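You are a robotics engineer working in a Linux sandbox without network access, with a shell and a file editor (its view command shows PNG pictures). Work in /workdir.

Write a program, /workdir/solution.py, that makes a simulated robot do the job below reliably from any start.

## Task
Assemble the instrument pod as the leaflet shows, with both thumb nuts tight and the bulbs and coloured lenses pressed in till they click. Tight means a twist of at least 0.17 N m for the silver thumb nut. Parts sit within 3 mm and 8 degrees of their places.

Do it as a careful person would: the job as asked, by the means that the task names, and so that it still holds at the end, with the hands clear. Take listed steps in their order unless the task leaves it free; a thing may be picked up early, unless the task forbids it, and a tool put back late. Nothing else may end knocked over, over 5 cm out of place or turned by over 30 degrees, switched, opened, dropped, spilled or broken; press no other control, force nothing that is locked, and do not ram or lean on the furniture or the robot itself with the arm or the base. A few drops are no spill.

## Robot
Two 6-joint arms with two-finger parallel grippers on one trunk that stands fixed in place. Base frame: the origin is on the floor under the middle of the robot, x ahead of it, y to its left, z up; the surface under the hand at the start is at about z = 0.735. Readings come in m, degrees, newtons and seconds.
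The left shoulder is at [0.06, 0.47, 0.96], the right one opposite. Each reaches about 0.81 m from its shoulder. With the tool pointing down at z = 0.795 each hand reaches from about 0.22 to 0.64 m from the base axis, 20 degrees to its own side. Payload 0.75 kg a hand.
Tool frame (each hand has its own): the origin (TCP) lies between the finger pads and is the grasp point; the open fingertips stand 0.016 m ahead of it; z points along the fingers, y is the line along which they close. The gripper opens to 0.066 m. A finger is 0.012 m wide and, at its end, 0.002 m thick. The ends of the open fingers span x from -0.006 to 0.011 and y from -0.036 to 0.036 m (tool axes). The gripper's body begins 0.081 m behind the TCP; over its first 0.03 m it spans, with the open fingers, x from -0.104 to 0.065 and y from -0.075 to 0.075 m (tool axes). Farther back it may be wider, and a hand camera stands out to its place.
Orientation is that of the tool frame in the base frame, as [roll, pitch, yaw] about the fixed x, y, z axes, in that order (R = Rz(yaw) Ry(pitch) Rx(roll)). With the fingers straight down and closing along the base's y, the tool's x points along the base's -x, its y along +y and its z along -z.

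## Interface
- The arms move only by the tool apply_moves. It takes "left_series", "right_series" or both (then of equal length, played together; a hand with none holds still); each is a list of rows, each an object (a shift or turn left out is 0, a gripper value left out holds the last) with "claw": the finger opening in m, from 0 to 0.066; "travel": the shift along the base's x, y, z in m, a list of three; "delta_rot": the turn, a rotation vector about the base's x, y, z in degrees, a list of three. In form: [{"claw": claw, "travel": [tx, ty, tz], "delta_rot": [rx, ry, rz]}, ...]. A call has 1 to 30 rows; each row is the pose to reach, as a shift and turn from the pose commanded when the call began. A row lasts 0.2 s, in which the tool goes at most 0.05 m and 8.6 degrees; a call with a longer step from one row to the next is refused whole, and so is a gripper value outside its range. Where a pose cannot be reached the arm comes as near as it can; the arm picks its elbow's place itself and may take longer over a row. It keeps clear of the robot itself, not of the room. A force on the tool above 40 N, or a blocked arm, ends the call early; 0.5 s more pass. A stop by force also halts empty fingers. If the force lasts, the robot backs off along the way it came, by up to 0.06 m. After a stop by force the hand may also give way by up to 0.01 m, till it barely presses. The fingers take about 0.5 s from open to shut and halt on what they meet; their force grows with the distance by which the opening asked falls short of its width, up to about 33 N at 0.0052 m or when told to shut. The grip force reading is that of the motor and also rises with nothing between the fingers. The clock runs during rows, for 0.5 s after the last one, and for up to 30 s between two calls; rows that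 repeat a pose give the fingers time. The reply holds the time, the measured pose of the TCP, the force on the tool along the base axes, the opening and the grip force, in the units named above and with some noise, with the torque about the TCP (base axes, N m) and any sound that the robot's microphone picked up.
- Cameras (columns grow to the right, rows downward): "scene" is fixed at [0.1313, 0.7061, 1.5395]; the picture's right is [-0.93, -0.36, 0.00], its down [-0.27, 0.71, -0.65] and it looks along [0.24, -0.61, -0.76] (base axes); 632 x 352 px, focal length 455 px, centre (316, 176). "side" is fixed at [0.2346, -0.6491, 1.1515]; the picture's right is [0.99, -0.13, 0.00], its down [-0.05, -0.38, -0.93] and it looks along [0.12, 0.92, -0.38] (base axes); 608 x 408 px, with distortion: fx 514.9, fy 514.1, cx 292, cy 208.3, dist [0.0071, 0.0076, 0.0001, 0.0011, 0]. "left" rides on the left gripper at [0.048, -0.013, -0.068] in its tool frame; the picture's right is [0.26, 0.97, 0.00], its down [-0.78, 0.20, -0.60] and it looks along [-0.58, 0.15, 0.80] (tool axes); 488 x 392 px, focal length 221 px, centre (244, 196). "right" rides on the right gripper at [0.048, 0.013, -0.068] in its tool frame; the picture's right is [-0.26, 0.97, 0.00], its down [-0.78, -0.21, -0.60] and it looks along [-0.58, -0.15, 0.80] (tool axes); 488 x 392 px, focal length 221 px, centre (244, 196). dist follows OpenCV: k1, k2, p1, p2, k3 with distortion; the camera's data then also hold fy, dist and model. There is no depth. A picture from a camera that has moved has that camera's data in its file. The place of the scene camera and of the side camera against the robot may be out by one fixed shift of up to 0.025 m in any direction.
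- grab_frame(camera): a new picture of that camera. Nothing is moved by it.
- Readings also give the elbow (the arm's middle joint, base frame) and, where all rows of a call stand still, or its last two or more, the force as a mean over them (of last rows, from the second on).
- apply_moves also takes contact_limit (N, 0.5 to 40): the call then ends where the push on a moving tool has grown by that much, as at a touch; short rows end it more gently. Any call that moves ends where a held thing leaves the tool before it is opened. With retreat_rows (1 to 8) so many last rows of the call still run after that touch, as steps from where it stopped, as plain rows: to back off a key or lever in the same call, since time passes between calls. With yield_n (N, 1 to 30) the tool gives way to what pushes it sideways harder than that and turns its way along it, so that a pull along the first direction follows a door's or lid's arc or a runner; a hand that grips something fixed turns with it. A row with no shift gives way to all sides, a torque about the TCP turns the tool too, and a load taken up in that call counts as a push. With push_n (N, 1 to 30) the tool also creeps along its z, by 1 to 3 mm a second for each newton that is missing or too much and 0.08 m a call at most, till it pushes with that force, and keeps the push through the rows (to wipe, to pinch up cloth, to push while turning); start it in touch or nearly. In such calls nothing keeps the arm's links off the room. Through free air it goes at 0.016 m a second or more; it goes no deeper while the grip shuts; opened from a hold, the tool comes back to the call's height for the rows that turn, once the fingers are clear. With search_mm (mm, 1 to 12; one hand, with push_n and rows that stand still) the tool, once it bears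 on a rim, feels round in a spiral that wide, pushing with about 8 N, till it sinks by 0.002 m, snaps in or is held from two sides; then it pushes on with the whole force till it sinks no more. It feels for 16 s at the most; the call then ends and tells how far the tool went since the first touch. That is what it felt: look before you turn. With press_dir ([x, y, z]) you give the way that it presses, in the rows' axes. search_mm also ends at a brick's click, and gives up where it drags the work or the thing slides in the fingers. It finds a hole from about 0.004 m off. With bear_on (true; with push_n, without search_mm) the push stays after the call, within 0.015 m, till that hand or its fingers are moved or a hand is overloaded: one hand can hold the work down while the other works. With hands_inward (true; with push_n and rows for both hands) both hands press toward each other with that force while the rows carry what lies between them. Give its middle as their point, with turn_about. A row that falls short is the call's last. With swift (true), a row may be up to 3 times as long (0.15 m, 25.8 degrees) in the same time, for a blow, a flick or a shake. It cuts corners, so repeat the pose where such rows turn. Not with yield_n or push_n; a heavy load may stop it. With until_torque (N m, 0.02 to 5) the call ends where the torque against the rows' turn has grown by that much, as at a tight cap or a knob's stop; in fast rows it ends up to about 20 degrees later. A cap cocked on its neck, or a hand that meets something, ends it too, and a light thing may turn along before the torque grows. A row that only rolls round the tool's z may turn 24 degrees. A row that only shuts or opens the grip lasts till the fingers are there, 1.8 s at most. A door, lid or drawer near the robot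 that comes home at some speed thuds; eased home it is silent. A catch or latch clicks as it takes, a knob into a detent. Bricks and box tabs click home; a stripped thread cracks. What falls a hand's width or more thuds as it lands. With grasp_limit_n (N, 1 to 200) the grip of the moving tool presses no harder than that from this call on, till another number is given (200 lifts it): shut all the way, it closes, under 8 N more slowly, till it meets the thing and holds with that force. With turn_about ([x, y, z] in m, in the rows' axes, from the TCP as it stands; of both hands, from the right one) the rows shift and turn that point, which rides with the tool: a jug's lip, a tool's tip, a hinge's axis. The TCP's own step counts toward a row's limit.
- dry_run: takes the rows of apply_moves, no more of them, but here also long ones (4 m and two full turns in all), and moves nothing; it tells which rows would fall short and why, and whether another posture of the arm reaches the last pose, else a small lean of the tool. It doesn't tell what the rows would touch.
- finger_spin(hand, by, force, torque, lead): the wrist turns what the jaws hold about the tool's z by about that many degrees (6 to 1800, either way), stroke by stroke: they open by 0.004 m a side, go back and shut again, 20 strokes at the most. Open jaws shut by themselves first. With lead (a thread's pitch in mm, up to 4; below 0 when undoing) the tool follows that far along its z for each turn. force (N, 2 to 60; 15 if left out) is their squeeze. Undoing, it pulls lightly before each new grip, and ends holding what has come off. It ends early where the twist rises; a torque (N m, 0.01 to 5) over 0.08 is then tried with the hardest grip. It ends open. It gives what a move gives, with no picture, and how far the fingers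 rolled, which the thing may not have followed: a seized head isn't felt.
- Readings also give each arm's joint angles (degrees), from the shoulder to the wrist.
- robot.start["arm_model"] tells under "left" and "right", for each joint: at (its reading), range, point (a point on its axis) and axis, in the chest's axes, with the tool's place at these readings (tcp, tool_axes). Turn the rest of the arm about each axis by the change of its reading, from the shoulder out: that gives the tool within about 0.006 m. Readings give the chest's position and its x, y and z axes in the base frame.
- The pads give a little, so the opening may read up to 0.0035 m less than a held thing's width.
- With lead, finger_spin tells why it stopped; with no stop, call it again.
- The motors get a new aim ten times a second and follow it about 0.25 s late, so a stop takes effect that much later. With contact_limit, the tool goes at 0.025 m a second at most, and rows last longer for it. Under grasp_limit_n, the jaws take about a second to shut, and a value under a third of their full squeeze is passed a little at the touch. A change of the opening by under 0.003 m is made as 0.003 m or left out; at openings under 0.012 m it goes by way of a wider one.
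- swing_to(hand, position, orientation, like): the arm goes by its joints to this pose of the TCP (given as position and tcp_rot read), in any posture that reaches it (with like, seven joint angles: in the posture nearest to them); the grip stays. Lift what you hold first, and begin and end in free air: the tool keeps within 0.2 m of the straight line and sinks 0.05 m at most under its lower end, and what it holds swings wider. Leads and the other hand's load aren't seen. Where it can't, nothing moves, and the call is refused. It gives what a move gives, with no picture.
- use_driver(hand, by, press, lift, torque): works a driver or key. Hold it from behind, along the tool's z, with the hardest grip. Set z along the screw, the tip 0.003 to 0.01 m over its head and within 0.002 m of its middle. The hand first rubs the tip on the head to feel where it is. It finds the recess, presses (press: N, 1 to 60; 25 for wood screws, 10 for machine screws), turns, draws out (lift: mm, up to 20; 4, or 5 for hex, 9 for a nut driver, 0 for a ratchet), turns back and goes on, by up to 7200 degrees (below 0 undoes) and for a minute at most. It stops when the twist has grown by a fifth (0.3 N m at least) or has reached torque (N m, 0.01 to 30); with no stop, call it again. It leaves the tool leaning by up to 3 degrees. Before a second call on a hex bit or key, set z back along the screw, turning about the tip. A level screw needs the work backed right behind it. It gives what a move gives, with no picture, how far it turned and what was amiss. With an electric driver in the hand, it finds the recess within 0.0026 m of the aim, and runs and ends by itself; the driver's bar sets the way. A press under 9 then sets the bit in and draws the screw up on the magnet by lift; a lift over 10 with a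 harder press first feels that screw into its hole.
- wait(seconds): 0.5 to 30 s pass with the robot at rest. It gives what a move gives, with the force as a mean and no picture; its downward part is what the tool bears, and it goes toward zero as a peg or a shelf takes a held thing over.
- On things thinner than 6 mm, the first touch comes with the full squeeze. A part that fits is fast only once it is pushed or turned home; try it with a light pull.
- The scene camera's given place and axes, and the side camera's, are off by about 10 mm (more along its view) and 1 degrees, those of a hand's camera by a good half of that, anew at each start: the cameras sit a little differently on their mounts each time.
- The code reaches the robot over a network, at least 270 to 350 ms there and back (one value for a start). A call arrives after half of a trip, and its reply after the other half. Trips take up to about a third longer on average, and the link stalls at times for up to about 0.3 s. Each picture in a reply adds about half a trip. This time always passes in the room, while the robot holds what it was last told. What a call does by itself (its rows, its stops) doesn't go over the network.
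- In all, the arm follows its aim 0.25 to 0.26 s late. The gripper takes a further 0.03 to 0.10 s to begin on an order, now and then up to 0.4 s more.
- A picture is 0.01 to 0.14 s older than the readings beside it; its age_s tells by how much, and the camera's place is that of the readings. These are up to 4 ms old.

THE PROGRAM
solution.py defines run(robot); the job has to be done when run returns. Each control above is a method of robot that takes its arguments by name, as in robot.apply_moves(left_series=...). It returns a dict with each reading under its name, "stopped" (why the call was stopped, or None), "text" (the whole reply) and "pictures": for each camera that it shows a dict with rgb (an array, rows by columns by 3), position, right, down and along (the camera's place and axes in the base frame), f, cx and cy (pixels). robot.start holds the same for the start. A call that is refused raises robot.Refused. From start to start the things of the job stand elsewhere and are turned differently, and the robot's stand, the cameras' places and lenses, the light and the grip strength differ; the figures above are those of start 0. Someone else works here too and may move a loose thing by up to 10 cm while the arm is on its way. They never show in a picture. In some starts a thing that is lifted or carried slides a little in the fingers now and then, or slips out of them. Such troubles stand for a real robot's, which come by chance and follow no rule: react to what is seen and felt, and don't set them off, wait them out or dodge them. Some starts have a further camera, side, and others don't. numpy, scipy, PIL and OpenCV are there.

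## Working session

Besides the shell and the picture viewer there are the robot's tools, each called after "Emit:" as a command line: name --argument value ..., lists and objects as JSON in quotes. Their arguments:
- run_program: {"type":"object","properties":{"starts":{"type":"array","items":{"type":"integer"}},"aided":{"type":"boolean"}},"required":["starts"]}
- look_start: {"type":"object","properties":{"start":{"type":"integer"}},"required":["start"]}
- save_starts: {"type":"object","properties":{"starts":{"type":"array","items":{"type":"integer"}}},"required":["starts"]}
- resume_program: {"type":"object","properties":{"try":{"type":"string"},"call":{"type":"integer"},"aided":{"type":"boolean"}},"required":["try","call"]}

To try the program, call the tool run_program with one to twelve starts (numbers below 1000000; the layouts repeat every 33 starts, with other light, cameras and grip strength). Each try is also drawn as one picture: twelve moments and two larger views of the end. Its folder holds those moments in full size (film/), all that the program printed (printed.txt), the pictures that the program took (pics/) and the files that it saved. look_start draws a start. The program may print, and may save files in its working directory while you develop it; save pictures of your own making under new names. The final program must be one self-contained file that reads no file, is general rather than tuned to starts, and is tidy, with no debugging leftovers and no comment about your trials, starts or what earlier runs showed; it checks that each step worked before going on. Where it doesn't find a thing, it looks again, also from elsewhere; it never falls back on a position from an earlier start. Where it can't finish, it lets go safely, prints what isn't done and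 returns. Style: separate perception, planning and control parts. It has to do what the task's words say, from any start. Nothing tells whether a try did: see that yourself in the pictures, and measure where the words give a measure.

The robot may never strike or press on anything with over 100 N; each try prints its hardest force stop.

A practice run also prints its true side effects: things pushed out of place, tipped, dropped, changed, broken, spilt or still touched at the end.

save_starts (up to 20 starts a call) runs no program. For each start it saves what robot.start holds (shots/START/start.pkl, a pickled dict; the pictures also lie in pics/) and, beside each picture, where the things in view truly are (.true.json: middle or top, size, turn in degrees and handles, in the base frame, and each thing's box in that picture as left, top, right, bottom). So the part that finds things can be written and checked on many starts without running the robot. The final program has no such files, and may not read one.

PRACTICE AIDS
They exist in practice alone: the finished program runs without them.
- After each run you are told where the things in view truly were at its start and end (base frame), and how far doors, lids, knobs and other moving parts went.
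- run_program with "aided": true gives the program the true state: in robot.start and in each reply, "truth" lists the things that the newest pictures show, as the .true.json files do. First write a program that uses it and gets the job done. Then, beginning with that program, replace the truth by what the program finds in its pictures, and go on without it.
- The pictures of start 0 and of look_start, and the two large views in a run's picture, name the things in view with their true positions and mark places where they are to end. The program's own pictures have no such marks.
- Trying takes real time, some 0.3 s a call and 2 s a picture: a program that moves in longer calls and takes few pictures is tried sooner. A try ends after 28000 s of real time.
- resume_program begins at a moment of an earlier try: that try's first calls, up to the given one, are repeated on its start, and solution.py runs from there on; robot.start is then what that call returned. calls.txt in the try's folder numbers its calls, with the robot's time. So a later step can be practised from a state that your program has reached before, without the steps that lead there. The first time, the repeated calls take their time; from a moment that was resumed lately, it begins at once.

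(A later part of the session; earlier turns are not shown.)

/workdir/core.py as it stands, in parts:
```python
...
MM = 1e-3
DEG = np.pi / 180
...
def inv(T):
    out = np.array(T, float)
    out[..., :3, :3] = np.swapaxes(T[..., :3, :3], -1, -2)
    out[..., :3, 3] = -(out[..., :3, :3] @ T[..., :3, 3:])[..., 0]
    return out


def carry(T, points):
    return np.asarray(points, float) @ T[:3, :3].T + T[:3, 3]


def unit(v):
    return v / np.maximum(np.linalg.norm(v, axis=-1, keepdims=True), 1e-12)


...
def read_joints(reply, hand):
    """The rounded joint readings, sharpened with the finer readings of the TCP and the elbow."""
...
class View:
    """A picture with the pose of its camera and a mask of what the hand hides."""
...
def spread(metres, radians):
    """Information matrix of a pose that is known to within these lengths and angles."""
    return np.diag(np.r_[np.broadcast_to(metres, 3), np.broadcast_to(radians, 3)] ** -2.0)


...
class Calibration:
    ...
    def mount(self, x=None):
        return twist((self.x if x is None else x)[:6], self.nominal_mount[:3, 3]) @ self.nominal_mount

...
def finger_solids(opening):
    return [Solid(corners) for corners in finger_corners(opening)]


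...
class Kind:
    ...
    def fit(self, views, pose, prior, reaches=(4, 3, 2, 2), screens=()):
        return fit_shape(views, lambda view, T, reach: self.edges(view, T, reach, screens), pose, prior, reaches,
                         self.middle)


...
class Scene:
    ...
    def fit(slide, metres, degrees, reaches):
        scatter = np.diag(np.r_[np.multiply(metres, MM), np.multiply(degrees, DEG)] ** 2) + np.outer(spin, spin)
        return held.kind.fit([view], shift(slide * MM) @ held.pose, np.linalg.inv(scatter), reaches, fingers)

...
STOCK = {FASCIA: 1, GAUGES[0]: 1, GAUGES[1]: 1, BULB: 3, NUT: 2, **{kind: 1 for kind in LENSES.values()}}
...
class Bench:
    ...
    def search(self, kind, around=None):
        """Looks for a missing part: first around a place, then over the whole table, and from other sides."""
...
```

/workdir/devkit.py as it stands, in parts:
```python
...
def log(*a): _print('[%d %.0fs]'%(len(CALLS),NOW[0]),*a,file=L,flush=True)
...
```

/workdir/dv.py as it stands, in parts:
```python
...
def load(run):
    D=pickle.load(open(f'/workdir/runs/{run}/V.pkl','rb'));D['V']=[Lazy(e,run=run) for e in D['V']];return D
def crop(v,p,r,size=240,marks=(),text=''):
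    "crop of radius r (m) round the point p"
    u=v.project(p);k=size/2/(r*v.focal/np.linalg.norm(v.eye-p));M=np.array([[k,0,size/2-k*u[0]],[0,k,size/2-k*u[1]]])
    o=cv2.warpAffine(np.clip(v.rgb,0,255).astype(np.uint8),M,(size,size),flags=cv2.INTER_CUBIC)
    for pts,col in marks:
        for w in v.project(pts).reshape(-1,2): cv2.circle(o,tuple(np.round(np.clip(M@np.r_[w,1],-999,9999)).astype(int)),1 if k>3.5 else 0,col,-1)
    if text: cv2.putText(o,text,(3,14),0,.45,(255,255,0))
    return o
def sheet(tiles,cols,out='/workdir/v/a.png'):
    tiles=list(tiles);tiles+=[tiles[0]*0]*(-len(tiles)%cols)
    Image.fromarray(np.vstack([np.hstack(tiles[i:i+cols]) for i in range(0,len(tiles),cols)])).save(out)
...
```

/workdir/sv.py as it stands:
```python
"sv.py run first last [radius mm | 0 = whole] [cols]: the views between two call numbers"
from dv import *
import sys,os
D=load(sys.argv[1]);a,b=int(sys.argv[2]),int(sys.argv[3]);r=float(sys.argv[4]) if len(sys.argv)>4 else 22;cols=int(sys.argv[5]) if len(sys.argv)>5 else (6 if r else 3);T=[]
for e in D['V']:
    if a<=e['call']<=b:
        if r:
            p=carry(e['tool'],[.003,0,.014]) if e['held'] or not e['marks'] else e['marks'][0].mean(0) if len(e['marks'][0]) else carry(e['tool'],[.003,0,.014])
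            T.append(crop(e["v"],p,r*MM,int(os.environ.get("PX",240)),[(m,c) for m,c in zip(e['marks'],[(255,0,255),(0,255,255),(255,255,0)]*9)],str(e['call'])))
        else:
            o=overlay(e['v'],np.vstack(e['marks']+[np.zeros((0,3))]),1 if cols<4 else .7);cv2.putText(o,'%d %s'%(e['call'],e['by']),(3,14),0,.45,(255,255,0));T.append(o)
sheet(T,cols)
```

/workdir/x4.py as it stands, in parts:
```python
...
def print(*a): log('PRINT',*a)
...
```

```bash
cd /workdir; awk '/^\[409 /,/^\[440 /' runs/018_start16/log.txt | cut -c1-150 | head -30; awk '/^\[915 /,/^\[940 /' runs/018_start16/log.txt | cut -c1-150 | head -24; PX=260 python3 sv.py 018_start16 424 436 30 4
```

```text
[409 783s]   held 0.85/40 [0.3 0.0 -0.3 0.1 -0.0 -0.0] open 11.5
[409 783s]   pod 0.91/100 [-1.0 -0.3 2.0 -0.1 0.3 0.1]
[411 785s]   held 0.85/40 [0.4 0.2 -0.9 0.2 -0.0 -0.1] open 11.5
[411 785s]   pod 0.94/125 [0.1 -0.1 1.9 -0.1 0.3 0.2]
[413 789s]   settle [-0.5 -0.0 0.3 -0.1 0.0 -0.1]
[415 793s]   push 3 [0.5 0.9 2.7 0.3 -0.3 0.0] [-0 0 3]
[415 793s]   height 4.2
[416 793s]   truth lens [0 -8 51] t2 y-90; pod [-5 -28] -1
[417 795s]   push 6 [0.5 1.1 4.1 0.3 -0.3 0.1] [0 1 8]
[418 796s]   push 9 [0.5 0.9 3.9 0.3 -0.2 0.0] [-1 -2 9]
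[419 798s]   push 12 [0.4 0.9 3.9 0.3 -0.2 0.0] [-2 -1 12]
[420 799s]   push 15 [0.4 1.0 3.8 0.4 -0.2 0.0] [0 2 15]
[421 800s]    > apply_moves None heard: snap
[421 800s]   push 18 [0.8 0.9 3.0 0.5 -0.1 -0.0] [-0 0 17]
[422 802s]   push 6 [-0.2 -0.0 -0.0 -0.0 -0.3 0.1] [-0 4 5]
[423 804s]   push 1 [-0.1 -0.3 0.1 -0.0 0.0 0.1] [0 2 -1]
[427 810s]   pod 0.88/193 [2.6 1.1 1.2 0.0 0.2 0.3]
[427 810s]   sits False
[427 810s]   truth lens [0 -8 49] t0 y-90; pod [-5 -28] -1
[429 812s]   pod 0.91/185 [-0.5 -0.2 1.0 0.0 0.1 -0.2]
[429 812s]   sits False
[429 812s]   truth lens [0 -8 49] t0 y-90; pod [-5 -28] -1
[432 816s]   pod 0.84/204 [-0.2 0.7 1.4 0.1 0.4 0.2]
[432 816s]   sits False
[432 816s]   truth lens [0 -8 49] t0 y-90; pod [-5 -28] -1
[432 816s] LOSE blue lens [-4 -35 48]
[439 825s] stock speed[32 281 19] t1 fuel [147 225 18] t0 bulb[-116 174 6] t91 bulb[-117 277 6] t90 bulb[-94 350 -3] t90 green[49 -311 -5] t77 red l[2
[439 825s] stock speed[32 281 19] t1 fuel [147 225 18] t0 bulb[-116 174 6] t91 bulb[-117 277 6] t90 bulb[-94 350 -3] t90 green[49 -311 -5] t77 red l[2
[461 852s] stock speed[32 281 19] t1 fuel [147 225 18] t0 bulb[-116 174 6] t91 bulb[-117 277 6] t90 bulb[-94 350 -3] t90 green[49 -311 -5] t77 red l[2
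[461 852s] stock speed[32 281 19] t1 fuel [147 225 18] t0 bulb[-116 174 6] t91 bulb[-117 277 6] t90 bulb[-94 350 -3] t90 green[49 -311 -5] t77 red l[2
```

View /workdir/v/a.png

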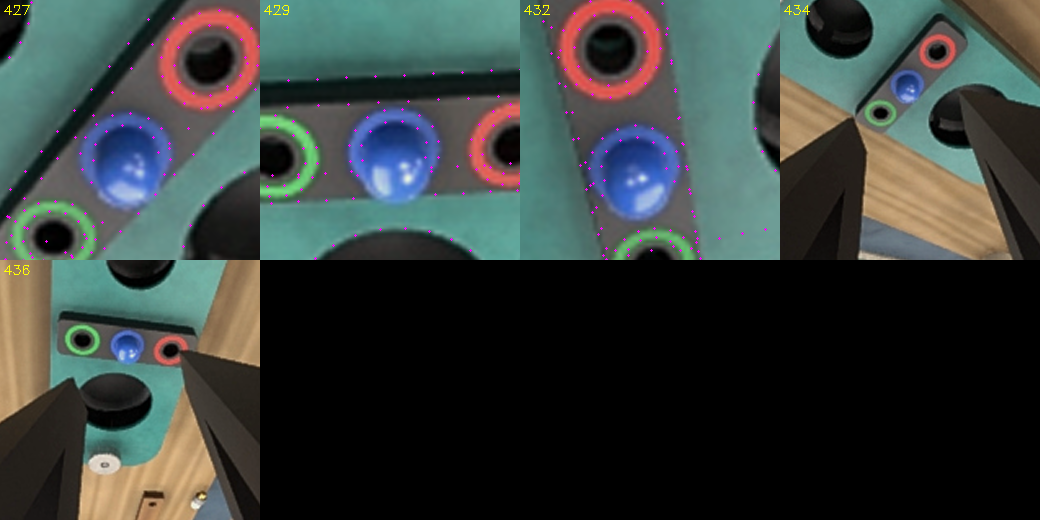

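```bash
cd /workdir; cat > a.py <<'E'
import re,glob
for f in sorted(glob.glob('runs/01[3-8]_start*/log.txt')):
    L=open(f).read().split('\n');kind=None
    for i,l in enumerate(L):
        if 'PICK' in l: kind=l.split('] ')[1][:44];held=[]
        if 'pick share' in l: held.append('p'+l.split('share')[1][5:].split(']')[0][:16])
        if '  held' in l and len(held)<2: held.append(l.split('[')[2][:16])
        if 'height' in l and kind and 'bulb' in kind:
            out=[]
            for m in L[i+1:i+18]:
                if 'push' in m and not re.search(r'push (3|6|9|12|15|18|21|24|27|30|33) ',m): break
                if 'snap' in m: out.append('SNAP')
                elif 'push' in m: out.append(m.split('push')[1].split()[0]+':'+m.split('[')[2].split()[2])
            print(f[5:16],l.split(']')[0],kind[10:],l.split('height')[1],L[i+1].split('truth')[-1][:30],*out,held)
E
python3 a.py | cut -c1-260
```

```text
013_start4/ [89 144s left final 37/-52 cost 1.6 open 24  1.5  bulb [25 -8 21] t2 y-90; pod  6:-0.1 9:-0.3 12:-0.4 15:-0.6 18:-0.6 SNAP 21:-1.8 ['-0.2 -1.1 0.4 0.', '-0.1 -0.0 0.4 0.']
013_start4/ [167 271s left final 45/-45 cost 0.5 open 24  2.8  bulb [0 -8 21] t6 y-74; bulb  6:1.7 9:0.6 12:0.3 15:0.1 18:-0.3 SNAP 21:-1.1 ['-0.1 -1.2 1.4 -1', '0.1 0.1 0.1 -0.1']
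018_start19 [81 143s right final 37/-52 cost 1.4 open 2  0.5  bulb [25 -8 19] t1 y-90; pod  6:0.5 9:0.3 12:0.4 15:0.3 18:0.3 21:0.1 24:0.1 27:0.2 30:0.1 33:0.1 ['p [-0.6 1.1 0.4 -', '-0.5 -0.1 -0.8 -']
018_start19 [99 173s right final 37/-52 cost 1.4 open 2  0.6  bulb [25 -8 19] t0 y-91; pod  6:0.5 9:0.4 12:0.4 15:0.3 18:0.3 21:0.2 24:0.1 27:0.1 30:-0.1 33:-0.1 ['p [-0.6 1.1 0.4 -', '-0.5 -0.1 -0.8 -']
018_start19 [145 253s right final 37/-52 cost 1.3 open 2  2.0  bulb [25 -8 21] t0 y-90; pod  6:0.5 9:0.4 12:0.4 15:0.3 SNAP 18:-0.2 6:-0.0 ['p [-0.7 1.0 0.7 0', '0.2 -0.0 -1.0 -0']
018_start19 [206 358s left final 45/-45 cost 0.9 open 24  2.0  bulb [26 -8 18] t0 y-90; bulb 6:-0.0 9:-0.2 12:-0.2 15:-0.2 18:-0.3 21:-0.4 SNAP 24:-1.6 ['p [0.6 0.2 0.1 -0', '-1.1 0.2 1.0 -0.']
018_start6/ [162 309s left final 44/-45 cost 0.7 open 24  2.3  bulb [26 -9 20] t3 y-105; pod 6:1.1 9:0.9 12:0.9 15:0.8 SNAP 18:-0.1 6:-0.4 ['p [-0.5 0.0 -1.7 ', '0.2 0.3 1.3 -0.1']
018_start6/ [231 428s left final 44/-45 cost 0.9 open 24  1.7  bulb [-0 -8 21] t2 y-180; bul 6:0.1 9:0.0 12:-0.0 15:0.1 18:0.1 21:-0.0 24:-1.2 27:-1.2 30:-2.0 33:-2.5 ['p [-0.8 -0.3 -1.2', '-0.2 0.2 0.8 0.0']
018_start6/ [250 458s left final 44/-45 cost 0.9 open 24  1.5  bulb [1 -8 24] t4 y179; bulb  6:-1.9 9:-2.4 12:-2.6 15:-2.8 18:-2.8 21:-2.6 24:-2.7 27:-2.7 30:-2.5 33:-2.7 ['p [-0.8 -0.3 -1.2', '-0.2 0.2 0.8 0.0']
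018_start6/ [304 551s left final 44/-45 cost 0.9 open 24  3.1  bulb [-0 -8 22] t1 y-180; bul 6:-0.1 9:-0.2 12:-0.1 15:-0.0 18:0.0 21:-0.1 SNAP 24:-1.7 ['p [-0.1 -0.8 -1.1', '-0.2 0.1 0.9 0.2']
018_start6/ [393 722s left final 44/-45 cost 1.4 open 24  2.3  bulb [-0 -8 18] t0 y179; bulb 6:-0.0 9:-0.1 12:-0.0 15:-0.1 SNAP 18:-1.2 6:-0.2 ['p [-0.1 0.3 -1.2 ', '-0.1 0.1 1.1 -0.']
```

```bash
cd /workdir; grep -B7 -A6 "pop" runs/018_start16/log.txt | cut -c1-140 | head -20; echo; awk '/^\[60 /,/^\[142 /' runs/018_start6/log.txt | grep "PICK\|inspect\|held\|pick sh" | cut -c1-140 | head -24; grep -h -B3 REFUSED runs/018_start{19,12}/log.txt | cut -c1-120 | head -12
```

```text
[922 1524s]   push 6 [1.2 0.2 4.2 0.3 -0.4 -0.1] [-1 0 5]
[923 1526s]   push 9 [1.2 0.1 4.1 0.3 -0.4 -0.1] [-2 -2 11]
[924 1527s]   push 12 [1.1 0.3 3.9 0.3 -0.4 -0.0] [-3 -2 13]
[925 1529s]   push 15 [1.1 0.5 3.9 0.4 -0.3 -0.1] [-3 -2 17]
[926 1530s]    > apply_moves None heard: snap
[926 1530s]   push 18 [1.0 0.4 3.2 0.1 -0.3 0.0] [-3 -1 18]
[927 1532s]   push 6 [0.1 0.0 0.2 -0.1 -0.0 0.0] [1 2 4]
[928 1534s]    > apply_moves None heard: pop
[928 1534s]   push 1 [0.3 0.4 1.3 0.3 0.1 -0.1] [0 0 1]
[932 1540s]   pod 0.86/189 [0.3 0.3 1.5 0.2 0.2 -0.1]
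[932 1540s]   sits True
[932 1540s]   truth lens [-25 -8 51] t0 y16; pod [-2 -21] -1
[934 1542s]   pod 0.90/188 [0.5 -0.6 0.8 0.1 0.0 -0.2]
[934 1542s]   sits False

[60 113s] PICK bulb left relay -1/0 cost 2.7 open 24/24
[63 117s]   pick share 0.81 [-0.4 0.6 -0.4 -0.4 0.3 4.4]
[69 128s]   held 0.78/56 [-0.2 0.2 -0.1 0.1 0.0 -0.2] open 10.7
[71 130s]   held 0.74/53 [-0.4 0.0 0.6 0.1 0.0 0.1] open 10.7
[79 144s]   inspect bulb left [-8 159 5] 0.75/t89 0.73/t89 0.70/t87u 0.69/t87u 0.66/t85u views 2
[80 153s] PICK bulb left relay -1/0 cost 2.7 open 24/24
[83 157s]   pick share 0.76 [0.5 -0.3 -0.3 -0.2 0.4 1.2]
[89 168s]   held 0.79/58 [-0.2 0.5 -0.5 0.0 0.0 0.0] open 10.7
[91 170s]   held 0.77/56 [0.1 -0.1 -0.1 0.1 0.1 0.1] open 10.7
[99 184s]   inspect bulb left [-10 160 5] 0.75/t90 0.75/t90 0.71/t86u 0.70/t85u 0.69/t88u views 2
[100 197s] PICK bulb left relay -0/0 cost 2.7 open 24/24
[103 201s]   pick share 0.79 [-0.0 0.0 -0.0 -0.2 0.4 0.3]
[108 210s]   held 0.80/57 [-0.4 0.2 -0.0 0.0 0.0 0.1] open 10.7
[110 212s]   held 0.81/57 [0.1 -0.1 -0.1 0.0 0.0 0.0] open 10.7
[118 226s]   inspect bulb left [-10 160 5] 0.73/t90 0.72/t90 0.69/t87u 0.66/t88u 0.61/t83u views 2
[119 239s] PICK bulb left relay -0/0 cost 2.7 open 24/24
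[122 243s]   pick share 0.80 [-0.6 0.6 -0.0 -0.1 0.2 1.2]
[126 250s]   held 0.79/56 [-0.4 0.2 0.6 0.1 0.0 0.1] open 10.7
[128 252s]   held 0.80/57 [-0.1 0.0 0.2 0.1 0.0 0.0] open 10.7
[141 273s]   inspect bulb left [-11 160 7] 0.68/t89 0.68/t90 0.68/t89 0.67/t90 0.63/t87u views 3
[142 275s] PICK bulb left final 44/-45 cost 0.7 open 24/24
[252 439s]   pick share 0.91 [0.6 0.0 0.6 -1.0 -0.6 0.8]
[253 443s]   settle [0.4 -0.3 1.1 -0.2 -0.0 0.3]
[256 447s]   held 0.57/39 [-0.9 -0.4 0.8 0.1 0.1 -0.2] open 10.9
[257 448s] REFUSED swing_to it found no way there; nothing moved
--
[294 513s]   pick share 0.89 [0.8 -0.1 -0.2 -1.0 -0.7 0.8]
[295 517s]   settle [1.0 0.3 0.7 -0.2 -0.1 0.2]
[298 521s]   held 0.74/50 [0.1 -0.1 0.7 0.1 0.0 -0.1] open 10.9
[299 523s] REFUSED swing_to it found no way there; nothing moved
--
[317 552s]   pick share 0.86 [0.7 -0.1 0.2 -1.0 -0.5 0.7]
[319 557s]   settle [-1.0 0.9 0.2 0.1 -0.0 -0.2]
```

```bash
cd /workdir; cat src/a_geometry.py | sed -n 1,200p; sed -n 1,140p src/d_calibration.py
```

```text
import itertools
from dataclasses import dataclass
from functools import cached_property

import cv2
import numpy as np
from scipy.ndimage import gaussian_filter1d
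from scipy.spatial import ConvexHull, cKDTree
from scipy.spatial.distance import cdist
from scipy.spatial.transform import Rotation

MM = 1e-3
DEG = np.pi / 180
X, Y, Z = np.eye(3)


class Failed(Exception):
    """A step did not work and cannot be carried on as it stands."""


# ======================================================================================
# Geometry. A pose is a 4 x 4 matrix; most functions also take stacks of them.
# ======================================================================================

def turn(axis, angle):
    """Pose that turns about coordinate axis 0, 1 or 2."""
    angle = np.asarray(angle, float)
    i, j = (axis + 1) % 3, (axis + 2) % 3
    T = np.tile(np.eye(4), angle.shape + (1, 1))
    T[..., i, i] = T[..., j, j] = np.cos(angle)
    T[..., j, i] = np.sin(angle)
    T[..., i, j] = -np.sin(angle)
    return T


def shift(p):
    p = np.asarray(p, float)
    T = np.tile(np.eye(4), p.shape[:-1] + (1, 1))
    T[..., :3, 3] = p
    return T


def twist(x, centre=(0, 0, 0)):
    """Pose that turns by the rotation vector x[3:] about a centre and shifts by x[:3]."""
    T = np.eye(4)
    T[:3, :3] = Rotation.from_rotvec(x[3:]).as_matrix()
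    T[:3, 3] = x[:3] + np.asarray(centre) - T[:3, :3] @ centre
    return T


def untwist(T, centre=(0, 0, 0)):
    """Inverse of twist."""
    return np.r_[carry(T, centre) - centre, Rotation.from_matrix(T[:3, :3]).as_rotvec()]


def gap(A, B):
    """Shift and rotation vector that lead from pose A to pose B."""
    return untwist(B @ inv(A), A[:3, 3])


def blend(A, B, t):
    return twist(gap(A, B) * t, A[:3, 3]) @ A


def inv(T):
    out = np.array(T, float)
    out[..., :3, :3] = np.swapaxes(T[..., :3, :3], -1, -2)
    out[..., :3, 3] = -(out[..., :3, :3] @ T[..., :3, 3:])[..., 0]
    return out


def carry(T, points):
    return np.asarray(points, float) @ T[:3, :3].T + T[:3, 3]


def unit(v):
    return v / np.maximum(np.linalg.norm(v, axis=-1, keepdims=True), 1e-12)


def wrap(angle):
    return (angle + np.pi) % (2 * np.pi) - np.pi


def yaw_of(T):
    return np.arctan2(T[1, 0], T[0, 0])


def level(p, yaw):
    return shift(p) @ turn(2, yaw)


def tool_pose(p, yaw, tilt):
    """Fingers down at p; a positive tilt leans them toward the heading yaw, camera underneath."""
    return shift(p) @ turn(2, yaw) @ turn(1, np.pi - np.asarray(tilt))


# ======================================================================================
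# Arm model
# ======================================================================================

SIDE = {"left": 1, "right": -1}
UPPER_ARM = np.array([0.05955, 0, 0.3])
FOREARM = 0.3
WRIST_TO_TCP = 0.1997
JOINT_AXES = (2, 1, 1, 2, 1, 2)
JOINT_LIMITS = np.array([[-175, 175], [-104, 70], [2, 178], [-175, 175], [-105, 126], [-175, 175]]) * DEG
READ_INDEX = [0, 1, 3, 4, 5, 6]
READ_SIGN = {"left": np.array([-1, 1, 1, -1, 1, -1]), "right": np.ones(6)}
MAX_OPENING = 0.066


def shoulder(hand):
    return np.array([0.06, 0.47 * SIDE[hand], 0.96])


def joint_frames(hand, q):
    """The frames of the six joints and of the tool."""
    links = (shoulder(hand), 0 * Z, UPPER_ARM, FOREARM * Z, 0 * Z, 0 * Z)
    T, frames = np.eye(4), []
    for j in range(6):
        T = T @ shift(links[j]) @ turn(JOINT_AXES[j], q[..., j])
        frames.append(T)
    return frames + [T @ shift(WRIST_TO_TCP * Z)]


def forward(hand, q):
    return joint_frames(hand, q)[-1]


def jacobian(hand, q, point=None):
    """Motion of a point on the tool (the TCP by default) and turn of the tool for each joint."""
    frames = joint_frames(hand, q)
    point = frames[-1][:3, 3] if point is None else point
    axes = np.array([F[:3, a] for F, a in zip(frames, JOINT_AXES)])
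    origins = np.array([F[:3, 3] for F in frames[:6]])
    return np.hstack([np.cross(axes, point - origins), axes]).T


def inverse(hand, T, bend=1):
    """Joint angles with the elbow up and the wrist bent to the given side; NaN if out of reach."""
    w = T[..., :3, 3] - WRIST_TO_TCP * T[..., :3, 2] - shoulder(hand)
    upper, crank = np.linalg.norm(UPPER_ARM), np.arctan2(UPPER_ARM[0], UPPER_ARM[2])
    c = ((w ** 2).sum(-1) - upper ** 2 - FOREARM ** 2) / (2 * upper * FOREARM)
    elbow = np.arccos(np.where(abs(c) <= 1, c, np.nan))
    q0 = np.arctan2(w[..., 1], w[..., 0])
    q1 = (np.arctan2(np.hypot(w[..., 0], w[..., 1]), w[..., 2])
          - np.arctan2(FOREARM * np.sin(elbow), upper + FOREARM * c) - crank)
    q2 = elbow + crank
    M = inv(turn(2, q0) @ turn(1, q1 + q2)) @ T
    q3 = np.arctan2(bend * M[..., 1, 2], bend * M[..., 0, 2])
    q4 = bend * np.arccos(np.clip(M[..., 2, 2], -1, 1))
    q5 = np.arctan2(bend * M[..., 2, 1], -bend * M[..., 2, 0])
    return np.stack([q0, q1, q2, q3, q4, q5], -1)


def weight_levers(hand, q):
    """Levers (m) of the arm's weight about the joints: at the elbow, the wrist and the TCP."""
    frames = joint_frames(hand, q)

    def lever(j, k):
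        arm = frames[k][..., :3, 3] - frames[j][..., :3, 3]
        return -(np.cross(arm, Z) * frames[j][..., :3, JOINT_AXES[j]]).sum(-1)

    return np.stack([lever(1, 2), lever(1, 3), lever(2, 3), lever(3, 6), lever(4, 6)], -1)


def read_pose(reply, hand):
    T = shift(reply[hand + "_position"])
    T[:3, :3] = Rotation.from_euler("xyz", reply[hand + "_tcp_rot"], degrees=True).as_matrix()
    return T


def read_joints(reply, hand):
    """The rounded joint readings, sharpened with the finer readings of the TCP and the elbow."""
    q = np.array(reply[hand + "_joint angles"])[READ_INDEX] * READ_SIGN[hand] * DEG
    frames = joint_frames(hand, q)
    elbow = frames[2][:3, 3]
    A = np.vstack([jacobian(hand, q), jacobian(hand, q, elbow)[:3] * [1, 1, 0, 0, 0, 0], np.eye(6)])
    b = np.r_[gap(frames[-1], read_pose(reply, hand)), reply[hand + "_elbow"] - elbow, np.zeros(6)]
    noise = np.repeat([5e-5, 6e-4, 7e-5, 6e-4], [3, 3, 3, 6])
    return q + np.linalg.lstsq(A / noise[:, None], b / noise, rcond=None)[0]


# ======================================================================================
# Perception: top views, fitting a shape to pictures, and calibration of the arms
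# ======================================================================================

@dataclass
class Grid:
    """A top view of the world: rows run along x and columns along y."""
    x: tuple
    y: tuple
    step: float

    def points(self, z):
        x, y = np.meshgrid(np.arange(*self.x, self.step), np.arange(*self.y, self.step), indexing="ij")
        return np.stack([x, y, np.full_like(x, z)], -1)

    def place(self, row, column):
        return np.array([self.x[0] + row * self.step, self.y[0] + column * self.step])


def top_view(view, grid, z):
    """The picture laid on the plane at height z, and how sharply it shows each cell (0 if not at all)."""
    points = grid.points(z)
    ray = view.eye - points
    distance = np.linalg.norm(ray, axis=-1)
    sharpness = view.sees(points) * np.maximum(ray[..., 2] / distance - 0.4, 0) / distance ** 2
    return view.colours(np.clip(view.project(points), -1, 2000)), sharpness


def mosaic(views, grid, z, feature):
    """A feature of the colours, averaged over the pictures on the plane at height z."""
    total = weight = 0
    for view in views:
        rgb, sharpness = top_view(view, grid, z)
        total, weight = total + feature(rgb) * sharpness[..., None], weight + sharpness
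    return (total / (weight[..., None] + 1e-6)).astype(np.float32)


def box_distance(points, x, y, half_x, half_y, corner=0):
    """Signed distance (mm) of points (m) from a level rectangle with round corners (mm)."""
    d = abs(points[..., :2] / MM - (x, y)) - (half_x - corner, half_y - corner)
    return np.linalg.norm(np.maximum(d, 0), axis=-1) + np.minimum(d.max(-1), 0) - corner


def floor_height(points):
    return np.where(box_distance(points, *BOARD) < 0, 0, TABLE_Z)


def best_placement(image, grid, pattern, radius, yaws):
    """The level pose at which a pattern (a function of points in its own frame) matches a top view best."""
    n = int(radius / grid.step)
    span = (-n * grid.step, (n + 0.5) * grid.step)
    local = Grid(span, span, grid.step).points(0)
    padded = cv2.copyMakeBorder(image, n, n, n, n, cv2.BORDER_CONSTANT)
    best = (-np.inf, None)
    for yaw in yaws:
        template = pattern(carry(turn(2, -yaw), local)).astype(np.float32)
        score = cv2.matchTemplate(padded, template, cv2.TM_CCORR) / abs(template).sum()
        cell = np.unravel_index(score.argmax(), score.shape)
        if score[cell] > best[0]:
            best = (score[cell], level([*grid.place(*cell), 0], yaw))
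    return best


def ramp(value, low, high):
    return np.clip((value - low) / (high - low), 0, 1)


def warmth(rgb):
    return (rgb[..., 0] - rgb[..., 2]) / (rgb[..., 0] + rgb[..., 2] + 20)


def find_board(views):
    """Rough pose of the wooden board, with the dark pod on it, on the blue table; None if it isn't there."""
    wood = np.median(np.concatenate([v.rgb[~v.hidden & (warmth(v.rgb) > 0.1)] for v in views]) @ LIGHT)

    def feature(rgb):
        dark = ramp(rgb @ LIGHT / wood, 0.6, 0.45)
        return np.stack([(2 * ramp(warmth(rgb), 0, -0.1) - 1) * (1 - dark), dark], -1)

    def pattern(p):
        d = box_distance(p, *BOARD)
        bare = (d < 0) & (box_distance(p, 58, 0, 105, 115) > 0)
        return np.stack([(d > 0) * (d < 40) - 1.0 * bare, 1.5 * (box_distance(p, *POD_OUTLINE) < 0) - bare], -1)

    grid = Grid((-0.3, 0.4), (-0.6, 0.6), 0.004)
    score, pose = best_placement(mosaic(views, grid, 0, feature), grid, pattern, 0.38, np.arange(-16, 17, 2) * DEG)
    return pose if score > 0.15 else None


def wood_colour(views):
    grid = Grid((-0.11, 0.15), (-0.29, 0.29), 0.006)
    bare = box_distance(grid.points(0), 58, 0, 115, 125) > 0
    tops = [top_view(view, grid, 0) for view in views]
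    return np.median(np.concatenate([rgb[(seen > 0) & bare & (warmth(rgb) > 0.1)] for rgb, seen in tops]), 0)


def spread(metres, radians):
    """Information matrix of a pose that is known to within these lengths and angles."""
    return np.diag(np.r_[np.broadcast_to(metres, 3), np.broadcast_to(radians, 3)] ** -2.0)


def fit_shape(views, edges_for, pose, prior, reaches, middle=(0, 0, 0)):
    """Moves a shape until its edges lie on those in the pictures; edges_for(view, pose, reach) gives them."""
    start = pose
    for reach in reaches:
        found = [match_edges(v, edges_for(v, pose, reach), reach) for v in views]
        centre = carry(pose, middle)
        step, information = robust_step(
            np.vstack([m.rows(centre) for m in found]), np.concatenate([m.offset for m in found]),
            np.concatenate([m.weight for m in found]), reach / 4, prior, untwist(start @ inv(pose), centre))
        pose = twist(step, centre) @ pose
    return Fit(pose, information, sum(m.good() for m in found), sum(m.expected for m in found))


@dataclass
class Fit:
    pose: np.ndarray
    information: np.ndarray
    good: int
    expected: int

    @property
    def share(self):
        return self.good / max(self.expected, 1)


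def from_above(view, edges):
    """Leaves out what is seen at a grazing angle, where edges crowd and hide each other."""
    return edges.only(unit(view.eye - edges.points)[:, 2] > 0.42)


def rigid(edges):
    return lambda view, pose, reach: from_above(view, edges.moved(pose))


def fit_camera(view, pod_pose, prior, reaches):
    """The camera's pose from the edges of the board and of the pod, which may have slid on it."""
    start, view = view.pose, View(**vars(view))
```

```bash
cd /workdir; cat > a.py <<'E'
from dv import *
for run,ns in (('018_start19',(257,299)),('018_start12',(455,482)),('018_start6',(332,))):
    D=load(run)
    for n in ns:
        for k,kw,r in D['calls'][n-3:n+1]:
            h='left' if '19' in run or '6' in run else 'right'
            if k!='grab_frame': print(run,n,k,np.round(read_joints(r,h)/DEG),r[h+'_position'])
        print()
E
python3 a.py; awk '/^\[440 /,/^\[456 /' runs/018_start12/log.txt | cut -c1-140
```

```text
018_start19 257 apply_moves [-26.  16. 139.  55. -32. -26.] [0.378, 0.2213, 0.8308]
018_start19 257 swing_to [-26.  12. 134.  56. -32. -26.] [0.4103, 0.2047, 0.8842]
018_start19 257 apply_moves [-26.  12. 134.  56. -32. -26.] [0.4106, 0.2042, 0.8861]

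018_start19 299 apply_moves [-26.  17. 139.  51. -33. -23.] [0.3804, 0.2211, 0.8298]
018_start19 299 swing_to [-26.  12. 135.  52. -32. -23.] [0.4136, 0.2047, 0.8853]
018_start19 299 apply_moves [-26.  12. 135.  52. -33. -24.] [0.4138, 0.2043, 0.886]

018_start12 455 swing_to [ 48.  27.  94. -37.  74. 125.] [0.4217, -0.2377, 0.8823]
018_start12 455 swing_to [ 47.  27.  99. -54.  39.  37.] [0.4902, -0.1637, 0.8796]
018_start12 455 apply_moves [ 47.  27.  99. -55.  39.  37.] [0.4908, -0.1637, 0.8803]

018_start12 482 swing_to [ 49.  26.  96. -38.  72. 124.] [0.4208, -0.2388, 0.8833]
018_start12 482 swing_to [ 47.  26.  99. -55.  38.  37.] [0.4884, -0.1631, 0.8803]
018_start12 482 apply_moves [ 47.  26.  99. -55.  38.  37.] [0.4886, -0.1633, 0.8805]

018_start6 332 apply_moves [-36.  10. 129. 150. -45. -57.] [0.2651, 0.2299, 0.833]
018_start6 332 swing_to [-36.   6. 126. 149. -45. -57.] [0.2864, 0.2135, 0.8647]
018_start6 332 apply_moves [-36.   6. 126. 149. -45. -57.] [0.2868, 0.2132, 0.8652]

[440 828s] PICK blue lens right final 37/-52 cost 1.6 open 25/25
[447 839s]   pick share 0.98 [0.1 -0.0 0.4 0.1 0.1 -0.2]
[450 845s]   settle [0.8 0.7 -0.4 0.2 -0.2 0.0]
[453 849s]   held 0.82/33 [0.2 0.0 0.5 0.2 0.0 -0.2] open 11.3
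[455 853s] REFUSED swing_to it found no way there; nothing moved
[461 865s]   FAILED in fit swing_to was refused: it found no way there; nothing moved
[461 865s] PRINT Trying again: swing_to was refused: it found no way there; nothing moved
[461 865s] SEAT blue lens (0, -8, 39.3)
[468 874s]   inspect blue lens right [53 -258 6] 0.86/t90 0.86/t89 0.81/t89u 0.81/t88u 0.78/t107u views 2
[469 875s] PICK blue lens right final 37/-52 cost 1.1 open 25/25
[476 886s]   pick share 0.94 [-1.0 0.3 0.2 0.2 0.1 -0.2]
[477 889s]   settle [-0.2 -0.9 0.2 -0.3 0.0 0.1]
[480 892s]   held 0.82/32 [-0.2 -0.1 0.7 0.0 0.1 -0.0] open 11.3
[482 896s] REFUSED swing_to it found no way there; nothing moved
[488 908s]   FAILED in fit swing_to was refused: it found no way there; nothing moved
[488 908s] PRINT Trying again: swing_to was refused: it found no way there; nothing moved
[488 908s] SEAT blue lens (0, -8, 39.3)
[495 917s]   inspect blue lens right [52 -259 6] 0.80/t90 0.80/t90 0.76/t85u 0.76/t84u 0.74/t114u views 2
[496 919s] PICK blue lens right final 37/-52 cost 0.8 open 25/25
[503 929s]   pick share 1.00 [0.2 0.6 0.2 0.3 0.2 -1.0]
[504 932s]   settle [0.8 0.1 1.0 0.3 -0.0 0.1]
[507 936s]   held 0.95/36 [-0.3 -0.1 0.4 0.1 0.1 -0.1] open 11.3
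[511 944s] REFUSED swing_to it found no way there; nothing moved
[520 962s]   FAILED in fit swing_to was refused: it found no way there; nothing moved
[520 962s] GAVE UP 9 swing_to was refused: it found no way there; nothing moved
[520 962s] CK 10
[520 962s] SEAT red lens (-25, -8, 39.3)
[527 973s]   inspect red lens right [117 -140 5] 0.89/t90 0.89/t90 0.84/t84u 0.75/t116u 0.74/t180 views 2
[528 977s] PICK red lens right relay -15/-15 cost 2.2 open 25/25
[533 985s]   pick share 1.00 [0.2 0.2 -0.5 0.0 0.0 0.9]
[534 988s]   settle [0.9 0.5 -0.4 0.2 -0.2 -0.2]
[537 992s]   held 0.98/42 [-0.7 -0.0 0.1 0.1 -0.0 -0.0] open 11.3
[543 1000s]   held 1.00/44 [0.1 0.0 -0.2 0.1 -0.0 0.0] open 11.3
[551 1014s]   inspect red lens right [51 -200 6] 0.88/t90 0.87/t90 0.84/t89u 0.84/t88u 0.81/t86u views 2
[552 1016s] PICK red lens right final 37/-52 cost 1.5 open 25/25
[557 1022s]   pick share 0.94 [-0.4 -0.6 0.3 -0.3 -0.2 0.4]
[558 1025s]   settle [-0.3 -0.6 0.8 -0.2 0.2 -0.2]
[561 1028s]   held 0.89/39 [1.8 1.0 -3.7 0.1 -0.0 -0.1] open 11.3
[564 1034s]   held 0.91/39 [-0.5 -0.3 1.4 0.0 0.1 -0.0] open 11.3
[564 1034s]   pod 0.84/75 [0.9 2.0 0.7 0.1 -0.1 0.5]
[566 1036s]   held 0.93/41 [0.1 0.1 -0.5 0.1 -0.0 -0.1] open 11.3
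[566 1036s]   pod 0.89/83 [-0.3 0.3 0.2 0.0 -0.1 -0.0]
[567 1039s]   settle [0.3 0.5 0.8 0.4 -0.0 -0.0]
[569 1043s]   push 3 [2.2 3.5 9.0 1.2 -0.3 -0.2] [-0 0 7]
[569 1043s]   height 10.7
[570 1043s]   truth lens [-25 -3 56] t1 y30; pod [-8 -23] -3
[572 1045s]   held 0.93/41 [0.1 0.1 -0.2 -0.0 -0.0 -0.0] open 11.3
[572 1045s]   pod 0.84/78 [0.1 0.3 0.4 0.2 -0.1 -0.1]
[573 1047s]   settle [-0.5 -0.3 0.9 0.1 0.2 -0.0]
[575 1051s]   push 3 [1.1 1.0 3.4 0.2 -0.2 -0.1] [-1 -0 3]
[575 1051s]   height 4.9
[576 1051s]   truth lens [-25 -8 51] t1 y31; pod [-9 -21] -4
[578 1053s]   held 0.84/36 [0.2 0.0 -0.4 0.0 -0.0 -0.0] open 11.3
[578 1053s]   pod 0.88/81 [-1.1 1.8 0.3 0.1 -0.0 -0.1]
[580 1057s]   settle [0.2 -0.6 -0.4 0.1 0.1 -0.1]
[582 1061s]   push 3 [2.0 2.0 3.8 0.5 -0.1 -0.1] [3 2 2]
[582 1061s]   height 5.4
[583 1061s]   truth lens [-25 -8 51] t0 y30; pod [-8 -18] -4
[585 1063s]   held 0.84/36 [-0.1 -0.0 0.3 -0.0 0.0 -0.0] open 11.3
[585 1063s]   pod 0.87/79 [1.0 2.4 0.3 0.2 -0.0 -0.2]
[588 1069s]   settle [0.6 0.4 1.0 0.1 -0.2 -0.2]
[590 1073s]   push 3 [2.5 3.3 9.3 1.0 -0.4 -0.3] [-2 -1 7]
[590 1073s]   height 11.0
[591 1073s]   truth lens [-25 -3 56] t1 y30; pod [-9 -19] -4
[593 1075s]   held 0.91/40 [0.0 -0.1 -0.1 0.1 -0.0 -0.1] open 11.3
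[593 1075s]   pod 0.86/79 [-0.2 -0.3 0.1 0.1 -0.1 0.0]
[594 1077s]   settle [0.1 0.7 1.4 0.3 -0.2 -0.1]
[596 1081s]   push 3 [2.9 4.2 9.4 1.4 -0.2 -0.4] [2 1 9]
[596 1081s]   height 11.2
[597 1081s]   truth lens [-24 -1 56] t0 y30; pod [-9 -19] -4
[599 1083s]   held 0.89/39 [-0.0 -0.0 0.2 0.0 -0.0 -0.0] open 11.3
[599 1083s]   pod 0.86/79 [0.2 0.5 0.3 0.1 -0.1 -0.1]
[602 1088s]   settle [0.9 0.1 -0.3 0.0 0.0 -0.3]
[604 1092s]   push 3 [1.4 0.9 3.8 0.4 -0.2 -0.1] [3 3 3]
[604 1092s]   height 5.3
[605 1092s]   truth lens [-25 -8 51] t1 y30; pod [-9 -18] -4
[607 1094s]   held 0.93/41 [-0.0 0.0 -0.0 -0.0 -0.0 -0.0] open 11.3
[607 1094s]   pod 0.82/75 [-0.2 0.7 0.4 0.1 -0.1 -0.1]
[608 1097s]   settle [-0.5 0.0 1.0 -0.1 0.1 0.1]
[610 1101s]   push 3 [2.5 4.3 9.1 1.1 -0.0 -0.2] [3 2 7]
[610 1101s]   height 10.8
[611 1101s]   truth lens [-22 0 56] t0 y30; pod [-9 -18] -4
[613 1103s]   held 0.91/40 [0.2 0.1 -0.5 -0.0 -0.0 -0.0] open 11.3
[613 1103s]   pod 0.83/77 [0.1 0.1 0.4 0.1 -0.0 0.0]
[615 1107s]   settle [-0.0 0.3 1.2 0.1 0.1 -0.1]
[617 1110s]   push 3 [2.4 4.0 9.5 1.3 0.0 -0.3] [1 1 8]
[617 1110s]   height 11.3
[618 1110s]   truth lens [-27 -6 56] t0 y30; pod [-8 -15] -4
[620 1113s]   held 0.86/38 [-0.1 -0.1 0.4 0.1 0.0 -0.1] open 11.3
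[620 1113s]   pod 0.84/74 [0.9 2.9 0.4 0.1 -0.0 -0.3]
[621 1115s]   settle [0.1 0.1 0.7 0.2 0.3 0.0]
[623 1119s]   push 3 [0.5 1.6 3.3 0.6 0.3 -0.2] [1 1 5]
[623 1119s]   height 5.0
[624 1119s]   truth lens [-24 -7 50] t1 y29; pod [-8 -14] -4
[626 1121s]   held 0.91/40 [-0.0 0.0 -0.1 -0.0 -0.0 0.0] open 11.3
[626 1121s]   pod 0.85/78 [0.5 1.5 0.1 0.1 -0.0 -0.1]
[629 1127s]   settle [0.4 0.4 1.2 0.3 0.2 0.0]
[631 1130s]   push 3 [2.7 3.6 9.5 1.1 -0.2 -0.2] [-0 -1 8]
[631 1130s]   height 11.2
[632 1130s]   truth lens [-25 0 56] t0 y29; pod [-8 -14] -4
[632 1130s]   FAILED in enter the red lens would not go into its place
[640 1147s]   FAILED in fit the red lens would not go into its place
[640 1147s] PRINT Trying again: the red lens would not go into its place
[640 1147s] SEAT red lens (-25, -8, 39.3)
[647 1156s]   inspect red lens right [51 -200 5] 0.90/t89 0.89/t90 0.85/t89u 0.84/t85u 0.83/t85u views 2
[648 1158s] PICK red lens right final 37/-52 cost 2.2 open 25/25
[651 1162s]   pick share 0.90 [-0.3 -0.1 0.7 -0.3 -0.2 0.8]
[653 1166s]   settle [-0.4 0.3 0.1 0.0 0.2 -0.1]
[656 1170s]   held 0.89/41 [1.4 0.3 -1.5 0.9 -4.6 1.7] open 11.3
[659 1175s]   held 0.89/41 [-1.0 -0.1 1.5 -0.0 0.1 0.0] open 11.3
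[659 1175s]   pod 0.89/85 [0.1 -0.9 0.6 -0.0 -0.1 -0.0]
[661 1178s]   held 0.83/39 [-0.0 0.2 -0.2 -0.0 -0.0 0.0] open 11.3
[661 1178s]   pod 0.88/77 [-0.2 0.8 0.5 0.1 -0.0 -0.0]
[662 1180s]   settle [-0.3 0.1 1.1 0.2 0.5 -0.3]
[664 1184s]   push 3 [0.8 1.9 6.2 0.7 -0.1 -0.0] [-2 -2 6]
[664 1184s]   height 7.9
[665 1184s]   truth lens [-25 -6 56] t4 y31; pod [-6 -12] -4
[667 1186s]   held 0.87/41 [0.1 0.1 -0.2 0.1 0.0 -0.1] open 11.3
[667 1186s]   pod 0.84/74 [0.8 0.9 0.8 -0.0 -0.1 -0.2]
[670 1192s]   settle [0.9 0.2 0.7 0.2 0.0 -0.1]
[672 1196s]   push 3 [2.5 2.4 6.3 0.9 -0.2 0.0] [2 1 4]
[672 1196s]   height 8.0
[673 1196s]   truth lens [-23 -7 56] t4 y31; pod [-6 -10] -4
[675 1198s]   held 0.83/39 [0.1 0.0 -0.2 -0.0 0.0 -0.0] open 11.3
[675 1198s]   pod 0.90/81 [0.4 2.4 1.1 0.0 -0.1 0.1]
[678 1204s]   settle [1.7 0.3 1.1 0.2 -0.0 -0.2]
[680 1208s]   push 3 [2.4 2.2 6.2 0.8 -0.1 -0.2] [1 -0 5]
[680 1208s]   height 7.9
[681 1208s]   truth lens [-22 -5 56] t4 y30; pod [-5 -9] -4
[683 1210s]   held 0.79/38 [0.1 -0.0 -0.2 0.1 0.0 -0.1] open 11.3
[683 1210s]   pod 0.90/77 [0.3 1.1 0.6 -0.0 -0.0 -0.1]
[685 1214s]   settle [0.7 0.4 0.8 0.1 0.0 -0.0]
[687 1218s]   push 3 [2.3 2.7 6.5 1.0 -0.3 -0.1] [2 1 6]
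[687 1218s]   height 8.2
[688 1218s]   truth lens [-25 -6 56] t4 y31; pod [-5 -7] -5
[690 1220s]   held 0.89/42 [-0.0 0.1 0.0 0.0 0.0 -0.0] open 11.3
[690 1220s]   pod 0.89/78 [0.3 1.7 0.8 -0.0 -0.0 -0.2]
[692 1224s]   settle [-0.6 -0.1 0.3 0.1 0.2 -0.0]
[694 1227s]   push 3 [1.5 2.4 6.4 0.8 -0.1 0.1] [2 1 6]
[694 1227s]   height 8.1
[695 1227s]   truth lens [-26 -5 56] t4 y31; pod [-4 -5] -5
[697 1230s]   held 0.87/40 [0.0 -0.0 -0.1 -0.0 0.0 -0.0] open 11.3
[697 1230s]   pod 0.84/75 [1.2 1.9 0.5 0.0 -0.1 -0.1]
[698 1232s]   settle [0.2 0.1 0.6 0.3 -0.0 -0.0]
[700 1236s]   push 3 [0.2 1.2 1.4 0.3 0.1 -0.1] [0 0 3]
[700 1236s]   height 3.0
[701 1236s]   truth lens [-25 -8 51] t4 y31; pod [-4 -4] -5
[702 1238s]   push 6 [0.7 1.3 2.7 0.4 -0.1 -0.2] [3 1 7]
[703 1239s]   push 9 [0.6 1.1 2.6 0.3 -0.1 -0.2] [-0 2 9]
[704 1240s]   push 12 [0.5 1.0 2.5 0.3 -0.1 -0.1] [0 2 11]
[705 1242s]   push 15 [0.7 1.0 2.6 0.3 -0.2 -0.1] [2 2 15]
[706 1243s]   push 18 [0.7 0.9 2.5 0.2 -0.3 0.0] [-1 0 19]
[707 1245s]    > apply_moves None heard: snap
[707 1245s]   push 21 [0.4 1.0 1.8 0.1 -0.4 0.1] [-1 1 19]
[708 1247s]   push 7 [-0.1 0.0 0.1 -0.1 0.1 -0.1] [1 1 7]
[709 1248s]   push 1 [-0.0 -0.0 0.0 0.0 0.0 -0.0] [0 0 0]
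[713 1254s]   pod 0.80/169 [-1.2 -0.1 0.2 0.1 0.2 -0.4]
[713 1254s]   sits True
[713 1254s]   truth lens [-25 -7 49] t0 y31; pod [-5 -5] -5
[714 1257s] END cpu 60 fitted 5
```

```bash
cd /workdir; cat > m10.py <<'E'
"depth bias of held fits against the pose at the pick"
from dv import *
KINDS={k.name:k for k in STOCK};R={}
for run in sorted(glob.glob('runs/018_start*')):
    D=load(run[5:]);anchor=None
    for e in D['V']:
        if not e['held']: continue
        if e['by'].startswith('pick'): anchor=e['held'][1];n=0
        if anchor is None or n>2 or not e['by'].startswith(('pick','watch_pod','set_down')): continue
        n+=1;K=KINDS[e['held'][0]];mount=inv(e['tool'])@e['pose'];v=View(e['v'].rgb,221.3,e['v'].centre,mount)
        f=K.fit([v],anchor,spread([5*MM,5*MM,5*MM],.3*DEG),(6,4,3,2,2,2,2),finger_solids(e['opening']))
        m=carry(anchor,K.middle);ray=unit(m-mount[:3,3]);d=carry(f.pose,K.middle)-m;up=np.cross(Y,ray)
        R.setdefault((K.name,run[-2:]),[]).append([d@ray/MM,d@up/MM,d[1]/MM,f.share,np.linalg.norm(m-mount[:3,3])/MM])
for k in sorted(R): a=np.array(R[k]);print(k,len(a),np.median(a,0),'sd',a[:,:3].std(0))
E
python3 m10.py
```

```text
('blue lens', '12') 5 [  0.93  -0.03  -0.04   0.87 101.94] sd [1.18 0.29 0.08]
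('blue lens', '16') 3 [-2.88  0.1   0.46  0.86 88.06] sd [2.2  0.17 0.35]
('blue lens', '19') 3 [ -3.81  -0.49   0.33   0.83 102.24] sd [1.08 0.03 0.24]
('blue lens', 't4') 11 [ -2.6    0.22   0.38   0.88 103.7 ] sd [3.77 0.5  0.44]
('blue lens', 't6') 13 [-3.05  0.27  0.57  0.83 96.38] sd [1.62 0.4  0.29]
('bulb', '19') 18 [ 0.3  -0.29  0.06  0.78 91.63] sd [1.16 0.52 0.24]
('bulb', 't6') 25 [  0.94   0.21   0.25   0.77 102.73] sd [1.22 0.38 0.17]
('fascia', '12') 3 [-0.6  -0.12  0.16  0.89 96.46] sd [0.03 0.02 0.02]
('fascia', '16') 3 [-0.85  0.6  -0.2   0.9  99.98] sd [0.01 0.02 0.01]
('fascia', '19') 3 [ -1.32  -0.19  -0.09   0.83 109.66] sd [0.04 0.04 0.  ]
('fascia', 't4') 3 [ -1.08   0.67  -0.05   0.87 106.66] sd [0.01 0.04 0.01]
('fascia', 't6') 3 [  1.86   0.21   0.01   0.9  103.1 ] sd [1.2  0.2  0.01]
('fuel gauge', '19') 3 [-0.89  0.35 -0.08  0.96 93.23] sd [0.34 0.03 0.04]
('fuel gauge', 't6') 9 [ -1.46   0.     0.04   0.85 104.9 ] sd [1.15 0.18 0.23]
('green lens', '12') 3 [ -0.5    0.45   0.1    0.81 101.91] sd [1.53 0.06 0.32]
('green lens', '19') 3 [ -4.4   -0.75   0.72   0.85 103.24] sd [2.49 0.2  0.57]
('green lens', 't4') 11 [ -1.06  -0.25   0.27   0.84 102.19] sd [1.67 0.2  0.2 ]
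('green lens', 't6') 3 [-3.79 -0.23  0.36  0.77 95.79] sd [0.7  0.09 0.1 ]
('red lens', '12') 8 [ -2.1    0.01   0.65   0.91 102.22] sd [1.95 0.41 0.41]
('red lens', '16') 17 [-2.16  0.11  0.26  0.88 86.64] sd [1.2  0.4  0.17]
('red lens', '19') 3 [ -2.3   -0.21   0.57   0.81 101.48] sd [0.31 0.07 0.12]
('red lens', 't6') 3 [-4.18 -0.93  0.57  0.84 95.88] sd [0.72 0.03 0.08]
('speedometer', '19') 6 [ 2.85  0.94 -0.03  0.89 95.68] sd [2.03 0.32 0.13]
('speedometer', 't6') 3 [  5.21   2.69  -0.01   0.82 106.8 ] sd [0.87 0.84 0.11]
('thumb nut', '12') 6 [ 0.74  0.44 -0.23  0.7  99.55] sd [0.87 0.52 0.2 ]
('thumb nut', '16') 6 [ 0.98  0.32 -0.25  0.6  83.44] sd [1.29 0.13 0.19]
('thumb nut', '19') 6 [-0.06  0.85 -0.44  0.6  98.09] sd [1.9  0.42 0.42]
('thumb nut', 't4') 6 [ 1.44  0.84 -0.23  0.65 99.87] sd [1.64 0.26 0.14]
('thumb nut', 't6') 6 [ 0.96  0.41 -0.25  0.62 92.77] sd [0.77 0.51 0.11]
```

```bash
cd /workdir; cat > a.py <<'E'
from dv import *
T=[]
for run,calls in (('018_start19',(349,350,356,381,386)),('018_start6',(439,440,446))):
    D=load(run)
    for e in D['V']:
        if e['call'] in calls and e['marks']:
            m=e['marks'][-1];T.append(crop(e['v'],m.mean(0),.04,400,[(m,(255,0,255))],'%d %s'%(e['call'],e['by'])))
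sheet(T,4)
E
python3 a.py
```

```text
(no output)
```

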